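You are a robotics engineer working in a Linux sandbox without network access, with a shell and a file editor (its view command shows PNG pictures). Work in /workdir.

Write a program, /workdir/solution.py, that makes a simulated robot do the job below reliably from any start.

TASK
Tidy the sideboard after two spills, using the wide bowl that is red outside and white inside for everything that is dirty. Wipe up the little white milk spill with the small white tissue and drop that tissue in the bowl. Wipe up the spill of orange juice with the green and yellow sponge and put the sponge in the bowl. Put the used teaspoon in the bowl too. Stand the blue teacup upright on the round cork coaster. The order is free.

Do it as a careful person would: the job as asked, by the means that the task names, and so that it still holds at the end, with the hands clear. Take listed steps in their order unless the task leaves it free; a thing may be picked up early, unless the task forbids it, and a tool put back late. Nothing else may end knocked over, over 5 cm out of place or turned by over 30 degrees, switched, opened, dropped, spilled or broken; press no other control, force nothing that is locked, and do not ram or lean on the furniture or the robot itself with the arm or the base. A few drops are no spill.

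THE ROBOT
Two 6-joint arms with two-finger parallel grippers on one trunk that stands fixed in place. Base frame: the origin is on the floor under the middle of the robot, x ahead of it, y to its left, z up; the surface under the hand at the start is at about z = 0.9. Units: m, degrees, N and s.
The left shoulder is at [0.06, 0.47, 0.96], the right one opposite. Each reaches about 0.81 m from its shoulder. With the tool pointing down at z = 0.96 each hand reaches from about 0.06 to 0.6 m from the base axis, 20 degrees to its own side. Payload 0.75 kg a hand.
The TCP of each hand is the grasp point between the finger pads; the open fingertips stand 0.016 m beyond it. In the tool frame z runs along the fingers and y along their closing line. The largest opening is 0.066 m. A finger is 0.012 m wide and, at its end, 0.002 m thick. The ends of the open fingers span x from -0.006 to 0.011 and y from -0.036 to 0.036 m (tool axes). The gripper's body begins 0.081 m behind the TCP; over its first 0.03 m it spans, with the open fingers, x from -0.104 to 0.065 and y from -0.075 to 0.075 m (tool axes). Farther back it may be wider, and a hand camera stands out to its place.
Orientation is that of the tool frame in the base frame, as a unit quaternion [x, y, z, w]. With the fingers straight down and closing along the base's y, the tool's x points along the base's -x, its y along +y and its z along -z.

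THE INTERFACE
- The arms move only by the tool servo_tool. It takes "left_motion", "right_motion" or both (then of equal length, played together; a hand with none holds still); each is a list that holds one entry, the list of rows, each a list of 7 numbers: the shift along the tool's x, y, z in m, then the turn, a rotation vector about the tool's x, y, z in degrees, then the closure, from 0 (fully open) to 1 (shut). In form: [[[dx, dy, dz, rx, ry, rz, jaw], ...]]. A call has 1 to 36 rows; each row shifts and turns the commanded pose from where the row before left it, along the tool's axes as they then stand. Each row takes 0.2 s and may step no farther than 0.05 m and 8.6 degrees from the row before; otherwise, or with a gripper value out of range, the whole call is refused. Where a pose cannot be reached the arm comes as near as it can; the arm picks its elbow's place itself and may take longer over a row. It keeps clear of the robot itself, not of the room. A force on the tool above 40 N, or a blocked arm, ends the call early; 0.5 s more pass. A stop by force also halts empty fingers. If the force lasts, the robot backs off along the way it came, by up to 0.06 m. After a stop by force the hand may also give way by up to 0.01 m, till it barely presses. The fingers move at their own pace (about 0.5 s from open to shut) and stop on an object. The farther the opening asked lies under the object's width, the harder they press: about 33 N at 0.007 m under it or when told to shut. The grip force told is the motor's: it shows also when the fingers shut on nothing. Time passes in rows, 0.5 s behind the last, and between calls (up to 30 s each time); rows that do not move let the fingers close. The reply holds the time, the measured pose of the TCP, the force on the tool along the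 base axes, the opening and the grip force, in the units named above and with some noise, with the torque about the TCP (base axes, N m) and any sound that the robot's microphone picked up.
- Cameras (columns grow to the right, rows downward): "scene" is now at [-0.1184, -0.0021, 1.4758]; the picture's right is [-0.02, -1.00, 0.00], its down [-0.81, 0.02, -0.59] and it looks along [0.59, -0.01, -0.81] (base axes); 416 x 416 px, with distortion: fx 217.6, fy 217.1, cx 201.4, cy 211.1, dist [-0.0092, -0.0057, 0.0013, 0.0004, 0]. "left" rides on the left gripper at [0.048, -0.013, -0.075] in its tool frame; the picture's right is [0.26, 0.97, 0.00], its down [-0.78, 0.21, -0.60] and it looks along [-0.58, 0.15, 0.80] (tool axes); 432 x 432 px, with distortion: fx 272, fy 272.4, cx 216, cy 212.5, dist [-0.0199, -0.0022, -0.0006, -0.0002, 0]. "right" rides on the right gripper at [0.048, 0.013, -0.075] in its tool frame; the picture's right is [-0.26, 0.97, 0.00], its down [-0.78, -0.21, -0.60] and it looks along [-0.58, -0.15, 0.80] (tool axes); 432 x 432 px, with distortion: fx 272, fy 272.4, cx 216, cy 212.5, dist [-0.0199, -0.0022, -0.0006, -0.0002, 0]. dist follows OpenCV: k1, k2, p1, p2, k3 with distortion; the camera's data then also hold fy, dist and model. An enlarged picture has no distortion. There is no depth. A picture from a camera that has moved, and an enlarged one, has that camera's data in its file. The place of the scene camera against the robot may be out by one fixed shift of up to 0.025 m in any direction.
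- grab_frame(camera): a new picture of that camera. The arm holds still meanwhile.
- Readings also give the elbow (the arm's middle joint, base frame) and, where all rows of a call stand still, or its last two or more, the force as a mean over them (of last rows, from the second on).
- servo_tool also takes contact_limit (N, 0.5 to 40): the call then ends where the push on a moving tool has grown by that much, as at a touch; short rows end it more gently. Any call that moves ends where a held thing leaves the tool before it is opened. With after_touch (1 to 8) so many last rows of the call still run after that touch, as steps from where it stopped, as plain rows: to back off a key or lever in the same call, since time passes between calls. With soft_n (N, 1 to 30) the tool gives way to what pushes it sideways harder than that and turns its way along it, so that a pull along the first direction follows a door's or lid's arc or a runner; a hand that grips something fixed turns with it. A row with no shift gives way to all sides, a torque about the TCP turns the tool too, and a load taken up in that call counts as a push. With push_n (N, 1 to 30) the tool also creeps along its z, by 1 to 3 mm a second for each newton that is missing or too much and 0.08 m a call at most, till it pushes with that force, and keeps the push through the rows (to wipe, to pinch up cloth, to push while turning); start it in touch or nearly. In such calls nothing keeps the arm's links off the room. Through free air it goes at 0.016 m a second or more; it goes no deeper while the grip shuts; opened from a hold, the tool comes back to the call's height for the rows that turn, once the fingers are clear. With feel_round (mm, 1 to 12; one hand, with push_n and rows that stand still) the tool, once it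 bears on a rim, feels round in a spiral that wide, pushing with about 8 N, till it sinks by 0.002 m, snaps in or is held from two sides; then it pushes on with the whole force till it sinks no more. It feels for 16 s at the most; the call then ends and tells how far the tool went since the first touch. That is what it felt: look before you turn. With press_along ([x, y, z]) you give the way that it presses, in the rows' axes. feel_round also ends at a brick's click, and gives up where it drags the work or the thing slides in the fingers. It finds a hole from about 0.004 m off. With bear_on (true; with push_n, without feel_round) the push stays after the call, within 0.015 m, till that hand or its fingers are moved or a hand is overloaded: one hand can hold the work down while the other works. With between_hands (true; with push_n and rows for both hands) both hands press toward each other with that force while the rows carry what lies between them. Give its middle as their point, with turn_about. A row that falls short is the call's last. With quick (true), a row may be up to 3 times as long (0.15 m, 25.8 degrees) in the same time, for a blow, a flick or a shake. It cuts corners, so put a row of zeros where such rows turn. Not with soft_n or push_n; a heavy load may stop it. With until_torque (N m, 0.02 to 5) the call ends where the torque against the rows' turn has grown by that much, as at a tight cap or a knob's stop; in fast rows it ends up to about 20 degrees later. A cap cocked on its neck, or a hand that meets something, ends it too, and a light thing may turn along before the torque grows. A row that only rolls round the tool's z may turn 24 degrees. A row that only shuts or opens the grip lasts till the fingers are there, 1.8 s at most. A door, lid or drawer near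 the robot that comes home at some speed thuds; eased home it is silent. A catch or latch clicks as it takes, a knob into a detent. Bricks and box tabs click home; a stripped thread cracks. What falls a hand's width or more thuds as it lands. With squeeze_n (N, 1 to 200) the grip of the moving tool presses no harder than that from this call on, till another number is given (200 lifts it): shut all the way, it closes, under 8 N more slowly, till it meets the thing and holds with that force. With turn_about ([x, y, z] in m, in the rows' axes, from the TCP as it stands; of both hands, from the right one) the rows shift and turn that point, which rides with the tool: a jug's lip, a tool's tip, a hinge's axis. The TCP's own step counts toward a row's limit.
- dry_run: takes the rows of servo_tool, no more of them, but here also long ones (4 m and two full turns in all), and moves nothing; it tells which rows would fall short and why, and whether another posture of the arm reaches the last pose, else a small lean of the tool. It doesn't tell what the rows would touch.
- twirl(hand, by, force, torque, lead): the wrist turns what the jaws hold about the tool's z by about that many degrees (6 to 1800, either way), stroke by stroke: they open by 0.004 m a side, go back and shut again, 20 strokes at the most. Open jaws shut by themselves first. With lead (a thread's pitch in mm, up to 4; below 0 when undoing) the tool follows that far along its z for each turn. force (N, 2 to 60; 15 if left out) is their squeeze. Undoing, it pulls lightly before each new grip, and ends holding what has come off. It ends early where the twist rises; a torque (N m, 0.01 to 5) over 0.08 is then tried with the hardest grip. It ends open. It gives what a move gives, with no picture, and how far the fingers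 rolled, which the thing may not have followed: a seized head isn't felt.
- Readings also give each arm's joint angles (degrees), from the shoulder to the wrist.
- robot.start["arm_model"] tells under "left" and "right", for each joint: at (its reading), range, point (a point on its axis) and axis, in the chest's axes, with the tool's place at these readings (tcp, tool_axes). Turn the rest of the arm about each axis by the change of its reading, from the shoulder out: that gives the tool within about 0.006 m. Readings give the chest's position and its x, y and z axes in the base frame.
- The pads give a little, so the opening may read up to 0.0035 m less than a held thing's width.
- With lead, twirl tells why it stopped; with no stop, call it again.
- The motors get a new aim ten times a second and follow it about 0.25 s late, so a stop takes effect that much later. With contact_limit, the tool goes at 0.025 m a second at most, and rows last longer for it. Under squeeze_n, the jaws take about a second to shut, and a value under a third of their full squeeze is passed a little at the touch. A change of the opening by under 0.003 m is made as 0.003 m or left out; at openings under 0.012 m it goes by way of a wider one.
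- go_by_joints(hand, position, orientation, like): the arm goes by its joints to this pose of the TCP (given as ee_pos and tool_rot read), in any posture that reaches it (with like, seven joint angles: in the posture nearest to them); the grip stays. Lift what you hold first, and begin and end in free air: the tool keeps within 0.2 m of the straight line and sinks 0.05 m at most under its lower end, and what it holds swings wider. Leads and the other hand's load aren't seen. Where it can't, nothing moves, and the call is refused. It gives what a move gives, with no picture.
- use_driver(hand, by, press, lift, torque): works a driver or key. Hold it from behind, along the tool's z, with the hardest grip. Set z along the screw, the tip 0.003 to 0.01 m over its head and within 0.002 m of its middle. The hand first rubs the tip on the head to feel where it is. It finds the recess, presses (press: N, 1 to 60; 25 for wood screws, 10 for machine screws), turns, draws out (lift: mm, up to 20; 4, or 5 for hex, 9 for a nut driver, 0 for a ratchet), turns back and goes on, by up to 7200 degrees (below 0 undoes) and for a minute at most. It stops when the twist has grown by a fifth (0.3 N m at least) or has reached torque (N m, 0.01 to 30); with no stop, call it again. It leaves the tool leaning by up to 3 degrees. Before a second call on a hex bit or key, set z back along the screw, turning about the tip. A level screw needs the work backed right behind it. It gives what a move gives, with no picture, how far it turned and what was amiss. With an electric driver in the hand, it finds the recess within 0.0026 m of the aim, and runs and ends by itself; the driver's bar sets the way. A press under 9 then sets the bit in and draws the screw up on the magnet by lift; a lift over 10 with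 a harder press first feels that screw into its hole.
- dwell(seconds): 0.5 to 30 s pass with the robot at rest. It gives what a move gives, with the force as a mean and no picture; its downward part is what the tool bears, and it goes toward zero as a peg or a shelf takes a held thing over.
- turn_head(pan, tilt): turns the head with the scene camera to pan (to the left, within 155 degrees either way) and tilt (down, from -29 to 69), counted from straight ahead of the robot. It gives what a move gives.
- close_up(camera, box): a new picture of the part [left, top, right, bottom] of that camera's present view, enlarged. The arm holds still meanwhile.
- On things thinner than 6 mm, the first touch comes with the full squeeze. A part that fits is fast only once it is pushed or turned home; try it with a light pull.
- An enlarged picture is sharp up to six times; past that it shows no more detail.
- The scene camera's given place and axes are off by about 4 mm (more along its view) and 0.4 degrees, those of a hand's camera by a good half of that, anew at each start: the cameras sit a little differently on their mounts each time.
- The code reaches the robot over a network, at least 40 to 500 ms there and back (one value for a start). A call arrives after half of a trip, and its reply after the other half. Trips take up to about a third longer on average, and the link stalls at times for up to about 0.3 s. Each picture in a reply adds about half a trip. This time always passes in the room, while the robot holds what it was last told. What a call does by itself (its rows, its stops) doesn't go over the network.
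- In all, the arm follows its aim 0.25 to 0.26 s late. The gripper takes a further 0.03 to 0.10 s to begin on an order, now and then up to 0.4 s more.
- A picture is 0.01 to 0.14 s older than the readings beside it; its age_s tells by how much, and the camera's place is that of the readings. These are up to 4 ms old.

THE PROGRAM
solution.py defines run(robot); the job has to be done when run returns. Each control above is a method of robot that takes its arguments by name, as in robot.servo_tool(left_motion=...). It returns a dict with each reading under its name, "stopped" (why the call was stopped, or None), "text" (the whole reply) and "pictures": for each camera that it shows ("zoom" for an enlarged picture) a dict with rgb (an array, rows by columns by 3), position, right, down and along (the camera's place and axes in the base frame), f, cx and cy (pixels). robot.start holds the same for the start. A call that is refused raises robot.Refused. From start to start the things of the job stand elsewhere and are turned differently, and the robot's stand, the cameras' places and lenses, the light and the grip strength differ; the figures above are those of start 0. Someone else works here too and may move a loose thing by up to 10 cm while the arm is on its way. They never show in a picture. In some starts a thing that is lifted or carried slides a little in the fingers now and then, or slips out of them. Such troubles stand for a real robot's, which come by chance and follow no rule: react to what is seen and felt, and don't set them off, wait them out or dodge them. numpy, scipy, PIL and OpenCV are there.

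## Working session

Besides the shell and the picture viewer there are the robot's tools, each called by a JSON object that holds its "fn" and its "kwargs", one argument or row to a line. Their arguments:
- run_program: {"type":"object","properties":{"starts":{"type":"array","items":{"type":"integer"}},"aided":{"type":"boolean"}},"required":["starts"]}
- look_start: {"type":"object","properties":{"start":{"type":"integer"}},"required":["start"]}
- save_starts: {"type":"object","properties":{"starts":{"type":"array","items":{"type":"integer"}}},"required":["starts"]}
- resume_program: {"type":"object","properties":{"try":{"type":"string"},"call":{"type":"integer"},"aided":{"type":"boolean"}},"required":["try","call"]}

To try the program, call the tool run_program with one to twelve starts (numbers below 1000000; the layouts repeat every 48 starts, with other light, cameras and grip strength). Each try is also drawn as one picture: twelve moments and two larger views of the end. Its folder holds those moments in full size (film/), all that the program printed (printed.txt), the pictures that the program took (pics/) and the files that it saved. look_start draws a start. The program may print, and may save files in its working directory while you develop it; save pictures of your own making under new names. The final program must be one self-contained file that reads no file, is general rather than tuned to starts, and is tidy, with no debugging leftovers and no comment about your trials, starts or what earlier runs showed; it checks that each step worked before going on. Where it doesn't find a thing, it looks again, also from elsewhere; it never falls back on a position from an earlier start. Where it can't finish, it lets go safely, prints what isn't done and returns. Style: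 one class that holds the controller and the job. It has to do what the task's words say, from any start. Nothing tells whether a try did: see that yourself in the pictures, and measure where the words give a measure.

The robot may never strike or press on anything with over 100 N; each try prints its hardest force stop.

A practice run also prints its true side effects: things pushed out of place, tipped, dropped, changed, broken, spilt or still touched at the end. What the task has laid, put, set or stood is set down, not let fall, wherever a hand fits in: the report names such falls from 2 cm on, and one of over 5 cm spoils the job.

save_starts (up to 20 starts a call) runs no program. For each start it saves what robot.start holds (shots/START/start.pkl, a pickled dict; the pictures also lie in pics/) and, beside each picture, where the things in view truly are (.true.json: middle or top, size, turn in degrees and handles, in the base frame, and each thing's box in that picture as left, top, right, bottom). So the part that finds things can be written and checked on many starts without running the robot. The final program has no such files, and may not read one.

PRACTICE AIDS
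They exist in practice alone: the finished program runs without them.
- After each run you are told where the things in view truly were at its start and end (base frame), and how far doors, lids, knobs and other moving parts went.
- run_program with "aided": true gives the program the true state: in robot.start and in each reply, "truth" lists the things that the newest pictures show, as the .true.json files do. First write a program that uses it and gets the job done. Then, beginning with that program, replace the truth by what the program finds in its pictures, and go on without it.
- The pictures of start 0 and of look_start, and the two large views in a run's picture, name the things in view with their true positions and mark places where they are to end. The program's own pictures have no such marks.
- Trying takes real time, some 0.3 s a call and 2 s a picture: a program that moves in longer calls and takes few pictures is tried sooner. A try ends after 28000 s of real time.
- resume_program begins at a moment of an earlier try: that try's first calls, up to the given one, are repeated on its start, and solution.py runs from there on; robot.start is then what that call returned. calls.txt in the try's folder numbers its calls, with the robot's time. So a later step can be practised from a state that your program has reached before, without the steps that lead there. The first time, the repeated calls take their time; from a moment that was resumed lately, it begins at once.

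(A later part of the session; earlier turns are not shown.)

```bash
cd /workdir && cat src/e_look.py src/f_job.py
```

```text
    # ------------------------------------------------------------------ looking

    def aim_head(self, pan):
        self.call("turn_head", pan=float(pan), tilt=45)
        self.call("dwell", seconds=1)
        self.wide = self.view_of(self.call("grab_frame", camera="scene")["pictures"]["scene"], "scene")
        self.map_room(self.wide)

    def scene_view(self):
        """Three enlarged pictures of the head camera, joined to one strip across the sideboard."""
        step = self.wide.rgb.shape[1] // 3
        top = int(self.project(self.wide, [self.front + 0.25, 0, TABLE + 0.02])[0, 1] - step / 2)
        boxes = [[left, top, left + step + 2, top + step + 2] for left in (0, 2 * step, step)]
        tiles = [self.call("close_up", camera="scene", box=box)["pictures"]["zoom"] for box in boxes]
        height, width = tiles[-1]["rgb"].shape[:2]
        strip = dict(tiles[-1], cx=tiles[-1]["cx"] + width, rgb=np.zeros((height, 3 * width, 3), np.uint8))
        for tile in tiles:
            scale = strip["f"] / tile["f"]
            warp = np.float32([[scale, 0, strip["cx"] - scale * tile["cx"]],
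                               [0, scale, strip["cy"] - scale * tile["cy"]]])
            cv2.warpAffine(tile["rgb"], warp, (3 * width, height), strip["rgb"], borderMode=cv2.BORDER_TRANSPARENT)
        return self.view_of(strip, "scene")

    def hand_view(self, side):
        self.call("dwell", seconds=0.5)
        return self.view_of(self.call("grab_frame", camera=side)["pictures"][side], side)

    def survey(self):
        """Looks with the head camera and notes where the things with a known outline are."""
        self.scene = self.scene_view()
        self.note_shapes(self.scene)

    def overview(self):
        """Takes the empty hands out of the way and notes where everything is."""
        for side in SHOULDER:
            if not self.load[side]:
                self.rest(side)
        self.survey()
        self.note_flat(self.scene)

    def note_shapes(self, view, names=tuple(SHAPES)):
        """Notes which of these things a view shows, and keeps the outlines that help to calibrate."""
        for name in names:
            self.seen.pop(name, None)
            sighting = not any(load and load.name == name for load in self.load.values()) and self.sight(view, name)
            if not sighting:
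                continue
            moved = self.apart(sighting.spot, self.things.get(name, np.full(2, np.inf)))
            self.things[name], self.seen[name] = sighting.spot, sighting.cover
            if name == "cup" and (moved > 0.015 or len(self.handles) != 1):
                self.note_handle(view)
            if view.camera == "scene" and name not in self.handled and (moved > 0.003 or name not in self.marks):
                sighting.mark = self.marks[name] = "%s %d" % (name, len(self.sightings))
                self.sightings.append(sighting)

    def note_handle(self, view):
        """Where the handle doesn't show, it is before or behind the cup."""
        handle = self.find_handle(view)
        behind = np.arctan2(*(self.things["cup"][:2] - self.camera_pose(view)[0][:2])[::-1])
        self.handles = [behind, behind + np.pi] if handle is None else [handle]

    def flat_things(self, view):
        """The tissue, the spills and the spoon, as far as the view shows them on the sideboard."""
        shown = self.open_table(view)
        whites = [patch for patch in self.patches(view, "white", shown) if patch.crisp > 0.55]
        tissue = next((p for p in whites if p.radius > 0.012 and p.area > 0.001 and p.mottle > 0.02), None)
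        found = {"tissue": tissue}
        for name, patches in (("milk", whites), ("juice", self.patches(view, "orange", shown))):
            found[name] = next((p for p in patches if p is not tissue and p.radius > 0.009
                                and p.mottle < 0.045 and p.whole > 0.5), None)
        for patch in filter(None, found.values()):
            shown &= patch.distance > 0.004
        return dict(found, spoon=self.find_spoon(view, shown))

    def note_flat(self, view, names=("tissue", "spoon", "milk", "juice")):
        found = self.flat_things(view)
        for name in names:
            thing = found[name]
            self.seen.pop(name, None)
            if thing and name in BULK:
                self.things[name], self.seen[name] = np.r_[thing.middle, thing.yaw if name == "spoon" else 0], 1.0
            elif thing and (name not in self.spills or thing.area > self.spills[name].area):
                self.spills[name] = thing

    def still_there(self, name, spot, view):
        """Whether the head camera or this view of a hand shows the thing at that spot."""
        if name in SHAPES:
            by_head = name in self.seen
            self.note_shapes(view, [name])
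            return (by_head or name in self.seen) and self.apart(self.things[name], spot) < 0.02
        for view in (view, self.scene):
            shown = self.open_table(view)
            if name == "spoon":
                spoon = self.find_spoon(view, shown, spot)
                if spoon and self.apart(spoon.middle, spot) < 0.01:
                    return True
            else:
                ring = self.circle(spot, 0.025, TABLE)
                ring = ring[self.sample(shown, ring)]
                if len(ring) > 12 and self.sample(self.chart(view, view.masks["white"], TABLE), ring).mean() > 0.9:
                    return True
        return False

    def compare(self, side):
        """Adds what a hand camera shows of the things just surveyed to the calibration."""
        view = self.hand_view(side)
        for name in sorted(set(self.seen) & set(self.marks) - self.handled):
            sighting = self.sight(view, name)
            if sighting and self.apart(sighting.spot, self.things[name]) < 0.06:
                sighting.mark = self.marks[name]
                self.sightings.append(sighting)
        self.calibrate()
        self.note_shapes(self.scene)
        return view

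    def look_at(self, side, place, heading, distance):
        """Goes to the easiest pose near that heading from which the hand camera sees the place, if any."""
        target = np.r_[place[:2], TABLE + 0.03]
        angles = self.leaning_out(side, target, heading + np.arange(-30, 31, 15) * DEG, np.arange(0, 46, 9) * DEG)
        poses = np.concatenate([self.placing([0.048 - 0.5 * far, 0, 0.86 * far - 0.075], target, angles)
                                for far in (distance, distance - 0.04)])
        cost = (self.strain(side, poses, SPAN, margin=0.05) + 10 * np.abs(poses[:, 3] - heading)
                + 400 * np.maximum(TABLE + 0.16 - poses[:, 2], 0))
        if cost.min() < TOO_TIGHT:
            self.use(side, SPAN)
            self.travel(side, poses[cost.argmin()])
        return cost.min() < TOO_TIGHT

    def prepare(self):
        """Clears the view, finds the things and calibrates both arms."""
        for side in SHOULDER:
            self.jaw[side] = 0.0
            now = self.pose(side)
            inward = np.r_[SHOULDER[side][:2] + 0.22 * self.toward(self.bearing(side, now))[:2], 1.17, now[3:]]
            self.sweep(side, self.path(side, [now, inward, REST[side]], 12), 0.04)
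        for pan in (0, 20, -20):
            self.aim_head(pan)
            bowl = self.sight(self.scene_view(), "bowl")
            if bowl:
                self.aim_head(np.arctan2(bowl.spot[1], 0.6) / DEG)
                break
        self.overview()
        for side in SHOULDER:
            self.align(side)
        self.map_room(self.wide)
        self.spills.clear()
        self.overview()

    def align(self, side):
        """Shows the hand camera the nearest known things from several sides."""
        names = sorted(self.marks, key=lambda name: self.apart(self.things[name], SHOULDER[side]))
        for name, swing, distance in zip(names[:2] * 2, (0, 25, -45, -25), (0.3, 0.38, 0.36, 0.3)):
            heading = self.bearing(side, self.things[name]) - swing * DEG * np.sign(SHOULDER[side][1])
            if self.look_at(side, self.things[name], heading, distance):
                self.survey()
                self.compare(side)

    def locate(self, name):
        """Looks for a thing or a spill with the hand cameras, where the head camera doesn't show it."""
        places = [(self.back - 0.13, y) for y in (0.0, 0.15, -0.15, 0.3, -0.3)]
        places += [(self.front + 0.12, y) for y in (0.3, -0.3)]
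        while name not in self.seen and name not in self.spills:
            if not places:
                raise RuntimeError("the %s was not found" % name)
            place = places.pop(0)
            side = "left" if place[1] >= 0 else "right"
            if self.look_at(side, place, self.bearing(side, place), 0.34):
                (self.note_shapes if name in SHAPES else self.note_flat)(self.hand_view(side), [name])

    def use(self, side, opening):
        """Gets the other arm out of the way, and has these jaws open so wide with their next move."""
        self.rest("right" if side == "left" else "left")
        self.jaw[side] = 1 - opening / SPAN

    # ------------------------------------------------------------------ taking and putting

    def grasp_strain(self, side, poses, opening, ignore, load=None):
        """The strain at each pose and on the way down to it, with a small price on leaning."""
        return (np.maximum(self.strain(side, poses, opening, load, ignore),
                           self.strain(side, self.shifted(poses, 0.045 * UP), opening, load, ignore))
                + 4 * (poses[:, 4:] ** 2).sum(1))

    def hover(self, side, pose, height):
        """A place over the pose, drawn back toward the shoulder as far as the reach needs."""
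        back = -self.toward(self.bearing(side, pose))
        ways = np.array([self.shifted(pose, height * UP + k * back) for k in (0, 0.02, 0.04, 0.07)])
        return ways[(self.strain(side, ways, SPAN / 2, self.load[side]) + np.arange(4)).argmin()]

    @staticmethod
    def easiest(name, options):
        """Of the ways to handle a thing, the one whose stages strain least."""
        best = min(options, key=lambda option: sum(option.costs) + max(option.costs))
        if max(best.costs) > TOO_TIGHT:
            raise RuntimeError("the %s is out of reach" % name)
        return best

    def reach_for(self, name, plan):
        """Goes just over a thing by the grasp that plan gives, and plans anew if the thing has moved."""
        before = np.full(2, np.inf)
        for _ in range(4):
            self.locate(name)
            spot, grasp = self.things[name], self.easiest(name, plan())
            self.use(grasp.side, SPAN)
            self.travel(grasp.side, self.hover(grasp.side, grasp.pose, 0.11))
            self.survey()
            if self.still_there(name, spot, self.compare(grasp.side)) or self.apart(spot, before) < 0.01:
                grasp = self.easiest(name, plan())
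                self.handled.add(name)
                self.use(grasp.side, grasp.opening)
                self.travel(grasp.side, self.shifted(grasp.pose, 0.05 * UP), (name,))
                return grasp
            before = spot
            self.overview()
        raise RuntimeError("the %s doesn't stay in place" % name)

    def load_of(self, name, pose, balls):
        """A thing taken at this pose; the balls cover it, in the base frame."""
        balls = np.array(balls, float)
        balls[:, :3] = self.frame(pose).inv().apply(balls[:, :3] - pose[:3])
        return SimpleNamespace(name=name, balls=balls, pose=pose)

    def take(self, side, name, squeeze, balls):
        """Shuts the jaws on a thing and lifts it."""
        self.grip(side, 1.0, squeeze_n=squeeze)
        self.grip(side, 1.0)
        if not self.holds(side):
            raise RuntimeError("the jaws shut beside the %s" % name)
        self.load[side] = self.load_of(name, self.pose(side), balls)
        self.binned.discard(name)
        del self.things[name]
        self.lift(side, 0.05)

    def unload(self, side):
        """Notes that the hand is empty, and whether its load has gone into the bowl."""
        load, self.load[side] = self.load[side], None
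        if load and self.apart(self.pose(side), self.things["bowl"]) < 0.075:
            self.binned.add(load.name)

    def let_go(self, side, opening, back=0.0):
        """Opens the jaws, draws them back along the fingers and leaves upward."""
        self.unload(side)
        self.grip(side, 1 - opening / SPAN, squeeze_n=200)
        if back:
            self.line(side, self.shifted(self.pose(side), self.frame(self.pose(side)).apply(-back * UP)), 0.008)
        self.lift(side, 0.09)

    def into_bowl(self, side, plan, height, opening):
        """Carries the load to the pose in the bowl that plan gives, wherever the bowl is by then."""
        for _ in range(4):
            bowl = self.things["bowl"]
            pose, cost = plan()
            if cost > TOO_TIGHT:
                raise RuntimeError("the bowl is out of reach")
            self.travel(side, self.hover(side, pose, height))
            self.survey()
            if "bowl" not in self.seen:
                self.note_shapes(self.hand_view(side), ["bowl"])
            if self.apart(self.things["bowl"], bowl) < 0.008:
                self.line(side, self.shifted(pose, 0.5 * height * UP))
                self.descend(side, pose)
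                self.let_go(side, opening, 0.025)
                return
        raise RuntimeError("the bowl doesn't stay in place")

    # ------------------------------------------------------------------ the spoon

    def spoon_into_bowl(self, side, end, lean):
        """The best pose to lay the spoon head down in the bowl; end is 1 with its head forward."""
        headings, rolls, slopes = self.grid(range(0, 360, 15), range(-45, 46, 15), (28, 20, 10, 0))
        middles = np.r_[self.things["bowl"][:2], TABLE + 0.062] - end * 0.06 * self.toward(headings) * np.sin(slopes)[:, None]
        middles[:, 2] += 0.02 * (1 - slopes / slopes.max())
        poses = np.c_[middles, headings, rolls, lean - end * slopes]
        cost = self.grasp_strain(side, poses, 0.02, ()) + 25 * (slopes.max() - slopes) + 15 * rolls ** 2
        return poses[cost.argmin()], cost.min()

    def spoon_grasps(self):
        """Jaws that stand askew to the handle turn it straight as they shut."""
        x, y, yaw = self.things["spoon"]
        skews, rolls = self.grid(range(-54, 55, 9), (0, -12, 12))
        for side, end, lean in product(SHOULDER, (1, -1), np.arange(-20, 51, 10) * DEG):
            angles = np.c_[yaw + (end < 0) * np.pi + skews, rolls, np.full_like(skews, lean)]
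            poses = self.placing([0, 0, FINGERTIP - 0.003], [x, y, TABLE + 0.003 + 0.007 * abs(np.sin(lean))], angles)
            poses[:, 2] += 0.025 * np.abs(rolls)
            cost = self.grasp_strain(side, poses, 0.05, ("spoon",)) + 25 * skews ** 2 + 300 * rolls ** 2
            best = cost.argmin()
            yield SimpleNamespace(side=side, end=end, opening=0.042 + 0.02 * abs(skews[best]), pose=poses[best],
< truncated lines 288-329 >
...re > 0.5) & (off < 0.25) & self.open_table(view) & ~spill.glare)
        return points[np.linalg.norm(points - spill.middle, axis=1) < 0.08]

    def wipe(self, side, name, plan, touch):
        """Wipes a spill with what the hand holds, harder each round, until none of it is left.

        With touch the strokes keep to the height where the hand felt the top; else to the planned one.
        """
        points = self.spills[name].points
        for depth in (0.002, 0.005, 0.008, 0.008):
            poses, cost = plan(points)
            if cost > TOO_TIGHT:
                raise RuntimeError("the %s is out of reach" % name)
            self.travel(side, self.shifted(poses[0], 0.05 * UP))
            self.descend(side, poses[0], feel=0.012 * touch)
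            poses[:, 2] = (self.pose(side)[2] if touch else poses[0, 2] + 0.002) - depth
            for pose in [*poses[1:], *poses[-2::-1]]:
                self.line(side, pose, 0.01)
                self.settle(side, pose, (0, 0, 1 - touch), 1)
            self.lift(side, 0.06)
            self.step_aside(side, self.spills[name].middle)
            self.survey()
            points = self.residue(name)
            if len(points) * CELL ** 2 < 2e-5:
                self.wiped.add(name)
                return
        raise RuntimeError("some %s is left" % name)

    def step_aside(self, side, place):
        """Moves the hand low and not far, to where the head camera sees the place."""
        now = self.pose(side)
        poses = np.array([self.shifted(now, far * self.toward(way) + rise * UP) for far, way, rise
                          in product((0.13, 0.17), np.arange(0, 360, 20) * DEG, (0, 0.04, 0.09))])
        centres, radii = self.balls(side, poses, 0.01, self.load[side])
        sight = self.camera_pose(self.scene)[0] - np.r_[place, TABLE]
        aside = np.linalg.norm(np.cross(centres - np.r_[place, TABLE], sight / np.linalg.norm(sight)), axis=2)
        cost = (self.strain(side, poses, 0.01, self.load[side], margin=0.03) + 60 * (poses[:, 2] - now[2])
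                + 1000 * np.maximum(0.085 - (aside - radii).min(1), 0)
                + 600 * np.maximum(self.front + 0.09 - poses[:, 0], 0))
        self.travel(side, poses[cost.argmin()])

    # ------------------------------------------------------------------ the tissue and the milk

    def tissue_strokes(self, side, points):
        middle = points.mean(0)
        headings = self.bearing(side, middle) + np.arange(-60, 61, 15) * DEG
        angles = self.leaning_out(side, middle, headings, np.arange(0, 56, 5) * DEG)
        return self.strokes(side, points, [0, 0, FINGERTIP + 0.002], angles, None, ("tissue",), 0.016, 0.02)

    def tissue_into_bowl(self, side):
        bowl = np.r_[self.things["bowl"][:2], TABLE + 0.075]
        angles = self.leaning_out(side, bowl, np.arange(0, 360, 20) * DEG, np.arange(0, 61, 5) * DEG)
        poses = self.placing([0, 0, FINGERTIP + 0.01], bowl, angles)
        cost = self.grasp_strain(side, poses, 0.04, ()) + np.abs(self.wrap(poses[:, 3] - self.bearing(side, bowl)))
        return poses[cost.argmin()], cost.min()

    def tissue_grasps(self):
        angles = self.grid(range(0, 360, 15), [0], range(0, 46, 5)).T
        poses = self.placing([0, 0, FINGERTIP], np.r_[self.things["tissue"][:2], TABLE], angles)
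        poses[:, 2] += 0.007 * np.sin(poses[:, 5])
        for side in SHOULDER:
            cost = (self.grasp_strain(side, poses, 0.05, ("tissue",))
                    + np.abs(self.wrap(poses[:, 3] - self.bearing(side, poses))))
            costs = [cost.min(), self.tissue_into_bowl(side)[1]]
            if "milk" not in self.wiped:
                costs.append(self.tissue_strokes(side, self.spills["milk"].points)[1])
            yield SimpleNamespace(side=side, opening=0.05, pose=poses[cost.argmin()], costs=costs)

    def clear_milk(self):
        self.locate("milk")
        grasp = self.reach_for("tissue", self.tissue_grasps)
        side = grasp.side
        self.descend(side, grasp.pose, feel=0.012)
        self.line(side, self.shifted(self.pose(side), -0.012 * UP))
        self.take(side, "tissue", 200, [[*self.things["tissue"][:2], TABLE - 0.01, 0.04]])
        if "milk" not in self.wiped:
            self.wipe(side, "milk", lambda points: self.tissue_strokes(side, points), touch=True)
        self.into_bowl(side, lambda: self.tissue_into_bowl(side), 0.1, 0.05)

    # ------------------------------------------------------------------ the sponge and the juice

    def sponge_balls(self):
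        return [[*self.things["sponge"][:2], TABLE + 0.016, 0.045]]

    def sponge_strokes(self, side, points, load, end):
        """The sponge dips at its free end, so that it meets the top before the fingers do."""
        angles = self.grid(range(0, 360, 15), [0], [load.pose[5] / DEG - 15 * end]).T
        pad = load.balls[0, :3] + self.frame(load.pose).inv().apply(-0.0125 * UP)
        return self.strokes(side, points, pad, angles, load, ("sponge",), 0.035, 0.015)

    def sponge_into_bowl(self, side, load, end):
        headings, rolls, dips = self.grid(range(0, 360, 15), range(-45, 46, 15), range(-30, 46, 15))
        angles = np.c_[headings, rolls, load.pose[5] - end * dips]
        poses = self.placing(load.balls[0, :3], np.r_[self.things["bowl"][:2], TABLE + 0.064], angles)
        poses = np.concatenate([self.shifted(poses, rise * UP) for rise in (0, 0.008, 0.016)])
        cost = (self.grasp_strain(side, poses, 0.05, ()) + np.tile(20 * ((dips - 15 * DEG) ** 2 + rolls ** 2), 3)
                + np.repeat([0, 4, 12], len(dips)))
        return poses[cost.argmin()], cost.min()

    def corner_grasp(self, side, end, lean, long, short):
        """The sponge is as wide as the jaws, so they slide over a corner and pinch that."""
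        x, y, yaw = self.things["sponge"]
        long, short = long * self.toward(yaw), short * self.toward(yaw + np.pi / 2)
        out = (long + short) / np.sqrt(2)
        corner = np.array([x, y, TABLE + 0.005 + 0.007 * np.sin(lean)]) + 0.048 * long + 0.0325 * short
        pose = np.r_[corner - 0.003 * out + FINGERTIP * np.cos(lean) * UP,
                     np.arctan2(out[1], out[0]) + (end > 0) * np.pi, 0, lean]
        inside = self.shifted(pose, -0.031 * out)
        wet = min((np.linalg.norm(spill.points - pose[:2], axis=1).min()
                   for name, spill in self.spills.items() if name not in self.wiped), default=1)
        cost = (self.grasp_strain(side, np.array([pose, inside]), SPAN, ("sponge",)).max() + 20 * lean + 2 * (end < 0)
                + 150 * max(0.05 - wet, 0) + 300 * max(self.front + 0.04 - pose[0], 0))
        return SimpleNamespace(side=side, end=end, opening=SPAN, pose=pose, inside=inside, costs=[cost])

    def sponge_grasps(self):
        for side, end, lean in product(SHOULDER, (1, -1), np.arange(0, 41, 10) * DEG):
            corners = (self.corner_grasp(side, end, lean, *corner) for corner in product((1, -1), repeat=2))
            grasp = min(corners, key=lambda option: option.costs)
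            if grasp.costs[0] < TOO_TIGHT:
                load = self.load_of("sponge", grasp.inside, self.sponge_balls())
                grasp.costs.append(self.sponge_into_bowl(side, load, end)[1])
                if "juice" not in self.wiped:
                    grasp.costs.append(self.sponge_strokes(side, self.spills["juice"].points, load, end)[1])
            yield grasp

    def clear_juice(self):
        self.locate("juice")
        grasp = self.reach_for("sponge", self.sponge_grasps)
        side = grasp.side
        self.descend(side, grasp.pose)
        self.line(side, grasp.inside, 0.006)
        self.settle(side, grasp.inside)
        self.take(side, "sponge", 200, self.sponge_balls())
        load = self.load[side]
        if "juice" not in self.wiped:
            self.wipe(side, "juice", lambda points: self.sponge_strokes(side, points, load, grasp.end), touch=False)
        self.into_bowl(side, lambda: self.sponge_into_bowl(side, load, grasp.end), 0.09, SPAN)

    # ------------------------------------------------------------------ the cup

    def rim_poses(self, grip, place, ignore, load=None):
        """Poses that pinch the rim of a cup at this place, all round it, and the strain of each.

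        A grip is the arm, the side of the tool that the cup is on (1 is left), and the lean.
        """
        side, hand, lean = grip
        points = place + 0.05 * UP - hand * 0.04 * self.toward(COMPASS + np.pi / 2)
        poses = np.c_[points, COMPASS, np.tile([hand * 8 * DEG, lean], (len(COMPASS), 1))]
        turned = np.abs(self.wrap(COMPASS - self.bearing(side, place)))
        return poses, self.grasp_strain(side, poses, 0.04, ignore, load) + 10 * lean ** 2 + turned

    def cup_balls(self, place, turn=0.0):
        handles = [[*place + 0.045 * UP + 0.057 * self.toward(handle + turn), 0.014] for handle in self.handles]
        return np.array([[*place + 0.035 * UP, 0.04], *handles])

    def cup_crowding(self, place, turn):
        balls = self.cup_balls(place, turn)
        gaps = np.array(list(self.gaps(balls[:, :3], balls[:, 3], ("cup", "handle", "coaster"))))
        return (np.maximum(0.015 - gaps[:, 1:], 0) / 0.003).max(initial=0) ** 2

    def cup_place(self):
        return np.r_[self.things["cup"][:2], TABLE + 0.006 * (self.apart(self.things["cup"], self.things["coaster"]) < 0.04)]

    def cup_grasps(self):
        """The grasps that bring the cup to the coaster, or to a free spot for the other arm."""
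        grips = list(product(SHOULDER, (1, -1), np.arange(0, 51, 10) * DEG))
        coaster, away = np.r_[self.things["coaster"][:2], TABLE + 0.006], ("cup", "handle", "coaster")
        picks = {grip: self.rim_poses(grip, self.cup_place(), ("cup", "coaster")) for grip in grips}
        puts = {grip: self.rim_poses(grip, coaster, away)[1] for grip in grips}
        crowding = circulant([self.cup_crowding(coaster, turn) for turn in COMPASS])

        def way(grip, onward, relay=None, rest=()):
            poses, costs = picks[grip]
            best = (costs + onward).argmin()
            return SimpleNamespace(side=grip[0], grip=grip, opening=0.04, pose=poses[best], relay=relay,
                                   costs=[costs[best], onward[best], *rest])

        ways = [way(grip, (crowding + puts[grip][:, None]).min(0)) for grip in grips]
        firsts = [grip for grip in grips if picks[grip][1].min() < TOO_TIGHT]
        seconds = [grip for grip in grips if puts[grip].min() < TOO_TIGHT]
        if seconds and min(sum(direct.costs) for direct in ways) > RELAY_PRICE:
            for x, y in product(np.arange(self.front + 0.09, self.back - 0.09, 0.04), np.arange(-0.2, 0.21, 0.04)):
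                spot = np.array([x, y, TABLE])
                if min(gap.min() for gap in self.gaps(spot + [[0, 0, 0.01], [0, 0, 0.055]], 0.045, away[:2])) > 0.02:
                    there = {grip: self.rim_poses(grip, spot, away)[1].min() for grip in set(firsts + seconds)}
                    rest = min(([there[grip], puts[grip].min(), RELAY_PRICE] for grip in seconds), key=sum)
                    ways += [way(grip, np.full(len(COMPASS), there[grip]), spot, rest) for grip in firsts]
        return ways

    def move_cup(self):
        """Takes the cup by its rim and stands it on the coaster, or on the way to it."""
        self.locate("coaster")
        grasp = self.reach_for("cup", self.cup_grasps)
        side = grasp.side
        self.descend(side, grasp.pose)
        self.take(side, "cup", 25, self.cup_balls(self.cup_place()))
        for _ in range(4):
            place = np.r_[self.things["coaster"][:2], TABLE + 0.006] if grasp.relay is None else grasp.relay
            poses, cost = self.rim_poses(grasp.grip, place, ("coaster",))
            cost += [self.cup_crowding(place, heading - grasp.pose[3]) for heading in COMPASS]
            if cost.min() > 1.5 * TOO_TIGHT:
                raise RuntimeError("the coaster is out of reach")
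            self.travel(side, self.shifted(poses[cost.argmin()], 0.04 * UP), ("coaster",))
            self.survey()
            if grasp.relay is not None or self.apart(self.things["coaster"], place) < 0.015:
                break
        self.descend(side, poses[cost.argmin()], feel=0.02)
        self.things["cup"], self.handles = place * [1, 1, 0], []
        self.let_go(side, 0.04)

    # ------------------------------------------------------------------ the job

    def finished(self, name):
        """Whether the last overview shows this thing's part of the job as done."""
        if name == "cup":
            return (self.seen.get("cup", 0) > 0.75 and "coaster" in self.things
                    and self.apart(self.things["cup"], self.things["coaster"]) < 0.018)
        if name == "sponge":
            if "juice" not in self.wiped:
                return False
            colours = self.scene.masks["green"] | self.scene.masks["yellow"]
            points = self.places(self.chart(self.scene, colours, SHAPES["bowl"][1]) > 0.5)
            return (np.linalg.norm(points - self.things["bowl"][:2], axis=1) < 0.086).sum() * CELL ** 2 > 0.002
        return name in self.binned and name not in self.seen and (name == "spoon" or "milk" in self.wiped)

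    def recover(self):
        """Puts what a hand still holds back where it was taken, and lifts the hands clear."""
        for side in SHOULDER:
            load = self.load[side]
            if load:
                if self.pose(side)[2] < load.pose[2] + 0.03:
                    self.lift(side, 0.04)
                self.travel(side, self.shifted(load.pose, 0.05 * UP), ("coaster",))
                self.descend(side, load.pose, feel=0.01)
            if self.pose(side)[2] < TABLE + 0.15:
                self.let_go(side, max(SPAN * (1 - self.jaw[side]), 0.04))

    def attempt(self, name, step):
        """Tries a step, gets out of any trouble that it runs into, and looks at what came of it."""
        self.troubles[name] = "it didn't end as it should"
        for action in (step, self.recover, self.recover, self.overview):
            try:
                action()
            except (RuntimeError, self.robot.Refused) as trouble:
                self.troubles[name] = trouble

    def run(self):
        steps = {"spoon": self.clear_spoon, "tissue": self.clear_milk, "sponge": self.clear_juice, "cup": self.move_cup}
        self.prepare()
        for _, name, _ in product(range(3), steps, range(3)):
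            if not self.finished(name):
                self.attempt(name, steps[name])
        for name in {"milk", "juice"} - self.wiped:
            print("Not done: the %s is not wiped up." % name)
        for name in steps:
            if not self.finished(name):
                print("Not done: the %s is not in its place, as %s." % (name, self.troubles.get(name, "it was moved")))


def run(robot):
    SideboardJob(robot).run()
```

```bash
cd /workdir && sed -n 100,175p src/f_job.py; cat exp/dev.py; cat tools/off.py; cat tools/ed.py; cat exp/resume.py; ls runs | tail -30
```

```text
        cost = self.grasp_strain(side, poses, 0.02, ()) + 25 * (slopes.max() - slopes) + 15 * rolls ** 2
        return poses[cost.argmin()], cost.min()

    def spoon_grasps(self):
        """Jaws that stand askew to the handle turn it straight as they shut."""
        x, y, yaw = self.things["spoon"]
        skews, rolls = self.grid(range(-54, 55, 9), (0, -12, 12))
        for side, end, lean in product(SHOULDER, (1, -1), np.arange(-20, 51, 10) * DEG):
            angles = np.c_[yaw + (end < 0) * np.pi + skews, rolls, np.full_like(skews, lean)]
            poses = self.placing([0, 0, FINGERTIP - 0.003], [x, y, TABLE + 0.003 + 0.007 * abs(np.sin(lean))], angles)
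            poses[:, 2] += 0.025 * np.abs(rolls)
            cost = self.grasp_strain(side, poses, 0.05, ("spoon",)) + 25 * skews ** 2 + 300 * rolls ** 2
            best = cost.argmin()
            yield SimpleNamespace(side=side, end=end, opening=0.042 + 0.02 * abs(skews[best]), pose=poses[best],
                                  costs=[cost[best], self.spoon_into_bowl(side, end, lean)[1]])

    def clear_spoon(self):
        grasp = self.reach_for("spoon", self.spoon_grasps)
        side, along = grasp.side, self.toward(grasp.pose[3])
        self.descend(side, grasp.pose, feel=0.012)
        middle = np.r_[self.pose(side)[:2], TABLE + 0.008]
        self.take(side, "spoon", 200, [[*middle + k * along, 0.014] for k in (-0.06, -0.03, 0.03, 0.06)])
        self.into_bowl(side, lambda: self.spoon_into_bowl(side, grasp.end, grasp.pose[5]), 0.11, 0.022)

    # ------------------------------------------------------------------ wiping

    def lanes(self, points, heading, pitch, run_out):
        """The corners of a zigzag over the points, with its strokes along the heading."""
        axes = np.array([self.toward(heading)[:2], self.toward(heading + np.pi / 2)[:2]])
        low, high = (points @ axes.T).min(0), (points @ axes.T).max(0)
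        count = int((high[1] - low[1]) / pitch) + 1
        offsets = (low[1] + high[1]) / 2 + pitch * (np.arange(count) - (count - 1) / 2)
        ends = [low[0] - run_out, high[0] + run_out]
        return np.array([[end, offset] for k, offset in enumerate(offsets) for end in ends[::(-1) ** k]]) @ axes

    def strokes(self, side, points, pad, angles, load, ignore, pitch, run_out):
        """The easiest zigzag of the pad, a point of the tool, over the points; and its strain."""
        best = None
        for heading in self.bearing(side, points.mean(0)) + np.array([90, 0, 45, 135]) * DEG:
            corners = self.lanes(points, heading, pitch, run_out)
            poses = np.array([self.placing(pad, np.r_[corner, TABLE], angles) for corner in corners])
            cost = self.grasp_strain(side, poses.reshape(-1, 6), 0.005, ignore, load).reshape(len(corners), -1).max(0)
            cost += 40 * angles[:, 1] ** 2
            if best is None or cost.min() < best[1] - 2:
                best = poses[:, cost.argmin()], cost.min()
        return best

    def residue(self, name):
        """The places near a spill where the head camera still sees its colour."""
        spill, view = self.spills[name], self.scene
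        rgb = cv2.GaussianBlur(self.chart(view, view.rgb, TABLE), (0, 0), 0.8)
        ground = cv2.medianBlur(np.uint8(np.clip(rgb, 0, 255)), 81).astype(np.float32)
        tint = spill.colour - ground
        share = ((rgb - ground) * tint).sum(2) / ((tint ** 2).sum(2) + 1)
        off = np.linalg.norm(rgb - ground - share[..., None] * tint, axis=2) / (np.linalg.norm(tint, axis=2) + 1)
        points = self.places((share > 0.5) & (off < 0.25) & self.open_table(view) & ~spill.glare)
        return points[np.linalg.norm(points - spill.middle, axis=1) < 0.08]

    def wipe(self, side, name, plan, touch):
        """Wipes a spill with what the hand holds, harder each round, until none of it is left.

        With touch the strokes keep to the height where the hand felt the top; else to the planned one.
        """
        points = self.spills[name].points
        for depth in (0.002, 0.005, 0.008, 0.008):
            poses, cost = plan(points)
            if cost > TOO_TIGHT:
                raise RuntimeError("the %s is out of reach" % name)
            self.travel(side, self.shifted(poses[0], 0.05 * UP))
            self.descend(side, poses[0], feel=0.012 * touch)
            poses[:, 2] = (self.pose(side)[2] if touch else poses[0, 2] + 0.002) - depth
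            for pose in [*poses[1:], *poses[-2::-1]]:
                self.line(side, pose, 0.01)
                self.settle(side, pose, (0, 0, 1 - touch), 1)
            self.lift(side, 0.06)
            self.step_aside(side, self.spills[name].middle)


# ---- development tracing (not part of the final program)
import pickle, time, traceback, functools
np.set_printoptions(suppress=True, linewidth=200, precision=3)
LOG = open('log.txt', 'w'); DUMP = []; CALLS = open('moves.txt', 'w')
def say(*a): print(*a, file=LOG, flush=True)
def _fmt(x):
    if isinstance(x, np.ndarray):
        if x.shape == (6,): return '[%.3f %.3f %.3f h%.0f r%.0f l%.0f]' % (*x[:3], *np.degrees(x[3:]))
        return str(x) if x.size < 8 else 'arr%s' % (x.shape,)
    if isinstance(x, SimpleNamespace): return '{%s}' % ' '.join('%s=%s' % (k, _fmt(v)) for k, v in vars(x).items() if k not in ('distance', 'glare', 'rgb', 'masks', 'hidden', 'lens', 'axes', 'basis', 'pivot'))
    if isinstance(x, (tuple, list)): return '(%s)' % ', '.join(map(_fmt, x))
    if isinstance(x, float): return '%.3f' % x
    return '' if callable(x) else str(x)
def _trace(name):
    f = getattr(SideboardJob, name)
    @functools.wraps(f)
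    def g(self, *a, **k):
        t = time.process_time()
        try: r = f(self, *a, **k)
        except Exception as e:
            if not getattr(e, 'told', 0): say('%6.1f #%d !! %s: %r' % (self.state['time'], self.n, name, e)); e.told = 1
            raise
        side = a[0] if a and isinstance(a[0], str) and a[0] in SHOULDER else None
        tail = ' @%s g%.4f F%s' % (_fmt(self.pose(side)), self.state[side + '_opening'], np.round(self.state[side + '_wrist_force'])) if side and name in MOVES else ''
        if name in ('survey', 'overview'): tail = ' '.join('%s%s%.1f' % (n, self.things[n].round(3), self.seen[n]) for n in sorted(self.seen) if n in self.things and (n in SHAPES) == (name == 'survey')) + (' H%s' % np.degrees(self.handles).round() if name == 'survey' else '') + ' ' + ' '.join('%s%s%.0f' % (n, s.middle, s.area * 1e4) for n, s in self.spills.items() if n not in self.wiped and name == 'overview')
        if name == 'compare': r0 = None; tail = 'scene %s arm %s n%d' % ((self.errors['scene'] * [57, 57, 57, 1e3, 1e3, 1e3]).round(1), np.degrees(self.errors[side][:6]).round(1), len(self.sightings))
        if name == 'map_room': tail = 'front %.3f jugs %s' % (self.front, self.jugs)
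        say('%6.1f #%d %s %s -> %s%s%s' % (self.state['time'], self.n, name, '' if name in ('map_room', 'still_there') else ' '.join(_fmt(x) for x in a), '' if r is None or name == 'compare' else _fmt(r), tail, ' cpu%.1f' % (time.process_time() - t) if time.process_time() - t > 3 else ''))
        return r
    setattr(SideboardJob, name, g)
MOVES = 'travel descend take let_go lift step_aside line'.split()
for _n in MOVES + 'survey overview compare map_room still_there reach_for into_bowl residue clear_spoon clear_milk clear_juice move_cup recover'.split(): _trace(_n)
_call = SideboardJob.call; SideboardJob.n = 0
def _c(self, control, **k):
    r = _call(self, control, **k); self.n += 1
    for s in SHOULDER:
        if s + '_motion' in k: print(self.n, '%.1f' % self.state['time'], s[0], 'rows', len(k[s + '_motion'][0]), _fmt(self.pose(s)), 'lead', (self.lead[s] * [1e3, 1e3, 1e3, 57, 57, 57]).round(0), 'F', np.round(self.state[s + '_wrist_force']), 'g%.4f' % self.state[s + '_opening'], file=CALLS, flush=True)
    if r.get('stopped'): say('   stop:', r['stopped'], '|', [l for l in r['text'].split('\n') if 'stopped' in l])
    odd = [l for l in r['text'].split('\n') if any(w in l for w in ('sound', 'heard', 'short', 'thud'))]
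    if odd: say('   text:', odd)
    return r
SideboardJob.call = _c
_view = SideboardJob.view_of
def _v(self, picture, camera):
    p = dict(picture); p['rgb'] = cv2.imencode('.png', p['rgb'])[1]
    DUMP.append(dict(n=self.n, pic=p, cam=camera, state={k: v for k, v in self.state.items() if k not in ('pictures', 'text', 'arm_model')}, errors=dict(self.errors), things=dict(self.things), wiped=set(self.wiped), binned=set(self.binned), handles=list(self.handles), room=(self.front, self.jugs), load={s: l and l.name for s, l in self.load.items()}, whites=dict(self.whites)))
    return _view(self, picture, camera)
SideboardJob.view_of = _v
def run(robot):
    job = SideboardJob(robot); t = time.process_time()
    try: job.run()
    except BaseException: say(traceback.format_exc()); raise
    finally: pickle.dump(DUMP, open('views.pkl', 'wb')); say('done', [n for n in ('spoon', 'tissue', 'sponge', 'cup') if job.finished(n)], sorted(job.wiped), 'cpu %.0f' % (time.process_time() - t))
"""offline replay helpers"""
import pickle, sys, glob, importlib.util, numpy as np, cv2
from types import SimpleNamespace
sys.path.insert(0, '/workdir/tools')
from montage import montage
np.set_printoptions(suppress=True, linewidth=200, precision=3)
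spec = importlib.util.spec_from_file_location('clean', '/workdir/clean.py'); M = importlib.util.module_from_spec(spec); spec.loader.exec_module(M)
def load(run): return pickle.load(open(glob.glob('/workdir/runs/%s/views.pkl' % run)[0], 'rb'))
def job_of(d, job=None):
    if job is None: job = M.SideboardJob(SimpleNamespace(start=d['state']))
    job.state = dict(d['state']); job.errors = dict(d['errors']); job.things = dict(d['things']); job.whites = dict(d.get('whites', {})); job.wiped = set(d.get('wiped', ())); job.handles = list(d.get('handles', ()))
    return job
def view_of(job, d):
    p = dict(d['pic']); p['rgb'] = cv2.imdecode(p['rgb'], 1)
    return job.view_of(p, d['cam'])
def bgr(x): return np.ascontiguousarray(np.uint8(np.clip(x, 0, 255))[..., ::-1])
def truth(d): return {t['name']: t for t in d['state'].get('truth', [])} if isinstance(d['state'].get('truth'), list) else d['state'].get('truth')
TN = {'bowl': 'noodle bowl', 'cup': 'teacup', 'coaster': 'coaster', 'sponge': 'sponge', 'spoon': 'teaspoon', 'tissue': 'small tissue'}
def true_spot(T, n):
    t = T.get(TN[n])
    if t is None: return None
    c = np.array((t.get('centre') or t.get('top'))[:2]); yaw = np.radians(t.get('yaw', 0))
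    if n == 'cup': c = c - 0.013 * np.array([np.cos(yaw), np.sin(yaw)])
    return np.r_[c, yaw]
def sub(f,a,b):
    f='/workdir/src/'+f+'.py' if '/' not in f else f
    s=open(f).read(); assert s.count(a)==1,(f,a[:60],s.count(a)); open(f,'w').write(s.replace(a,b))
def method(f,name,text):
    """replace a whole method (with its decorator) by text"""
    import re
    f='/workdir/src/'+f+'.py'; s=open(f).read()
    m=re.search(r'(    @staticmethod\n)?    def %s\(.*?(?=\n(?:    @staticmethod\n)?    def |\n    # -----|\n\ndef run|\Z)'%name,s,re.S); assert m,name
    open(f,'w').write(s[:m.start()]+text.lstrip('\n')+s[m.end()+(0 if text else 1):])

def restore(job, run_name, n):
    D = pickle.load(open('/workdir/runs/%s/views.pkl' % run_name, 'rb'))
    d = [d for d in D if d['n'] <= n][-1]
    job.errors, job.things, job.whites = dict(d['errors']), dict(d['things']), dict(d['whites'])
    job.wiped, job.binned, job.handles = set(d['wiped']), set(d['binned']), list(d['handles'])
    job.handled = set('bowl cup coaster sponge spoon tissue'.split())
    w = [d for d in D if d['cam'] == 'scene' and 'dist' in d['pic']][-1]
    job.wide = _view(job, dict(w['pic'], rgb=cv2.imdecode(w['pic']['rgb'], 1)), 'scene'); job.wide.hidden[:] = False; job.wide.hidden[int(job.wide.lens[1, 2]) + 90:] = True
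    job.map_room(job.wide)
    return D
def snap(job, cam, tag):
    r = job.call('grab_frame', camera=cam); cv2.imwrite('snap_%s.png' % tag, r['pictures'][cam]['rgb'][..., ::-1])
    say(tag, [(t['name'], t['centre'], t.get('yaw')) for t in r.get('truth', []) if t['name'] in ('small tissue', 'sponge', 'teaspoon', 'teacup', 'noodle bowl')])
def run(robot):
    job = SideboardJob(robot)
    try: experiment(job)
    except BaseException: say(traceback.format_exc()); raise
    finally: pickle.dump(DUMP, open('views.pkl', 'wb'))
012_start9
013_start9
014_start9
015_start9
016_start0
016_start2
016_start22
016_start25
016_start5
016_start6
017_start6
018_start6
019_start49
019_start51
019_start55
019_start56
019_start57
019_start58
019_start59
019_start60
019_start61
019_start62
019_start63
019_start9
020_start50
020_start53
020_start54
020_start70
021_start54
022_start54
```

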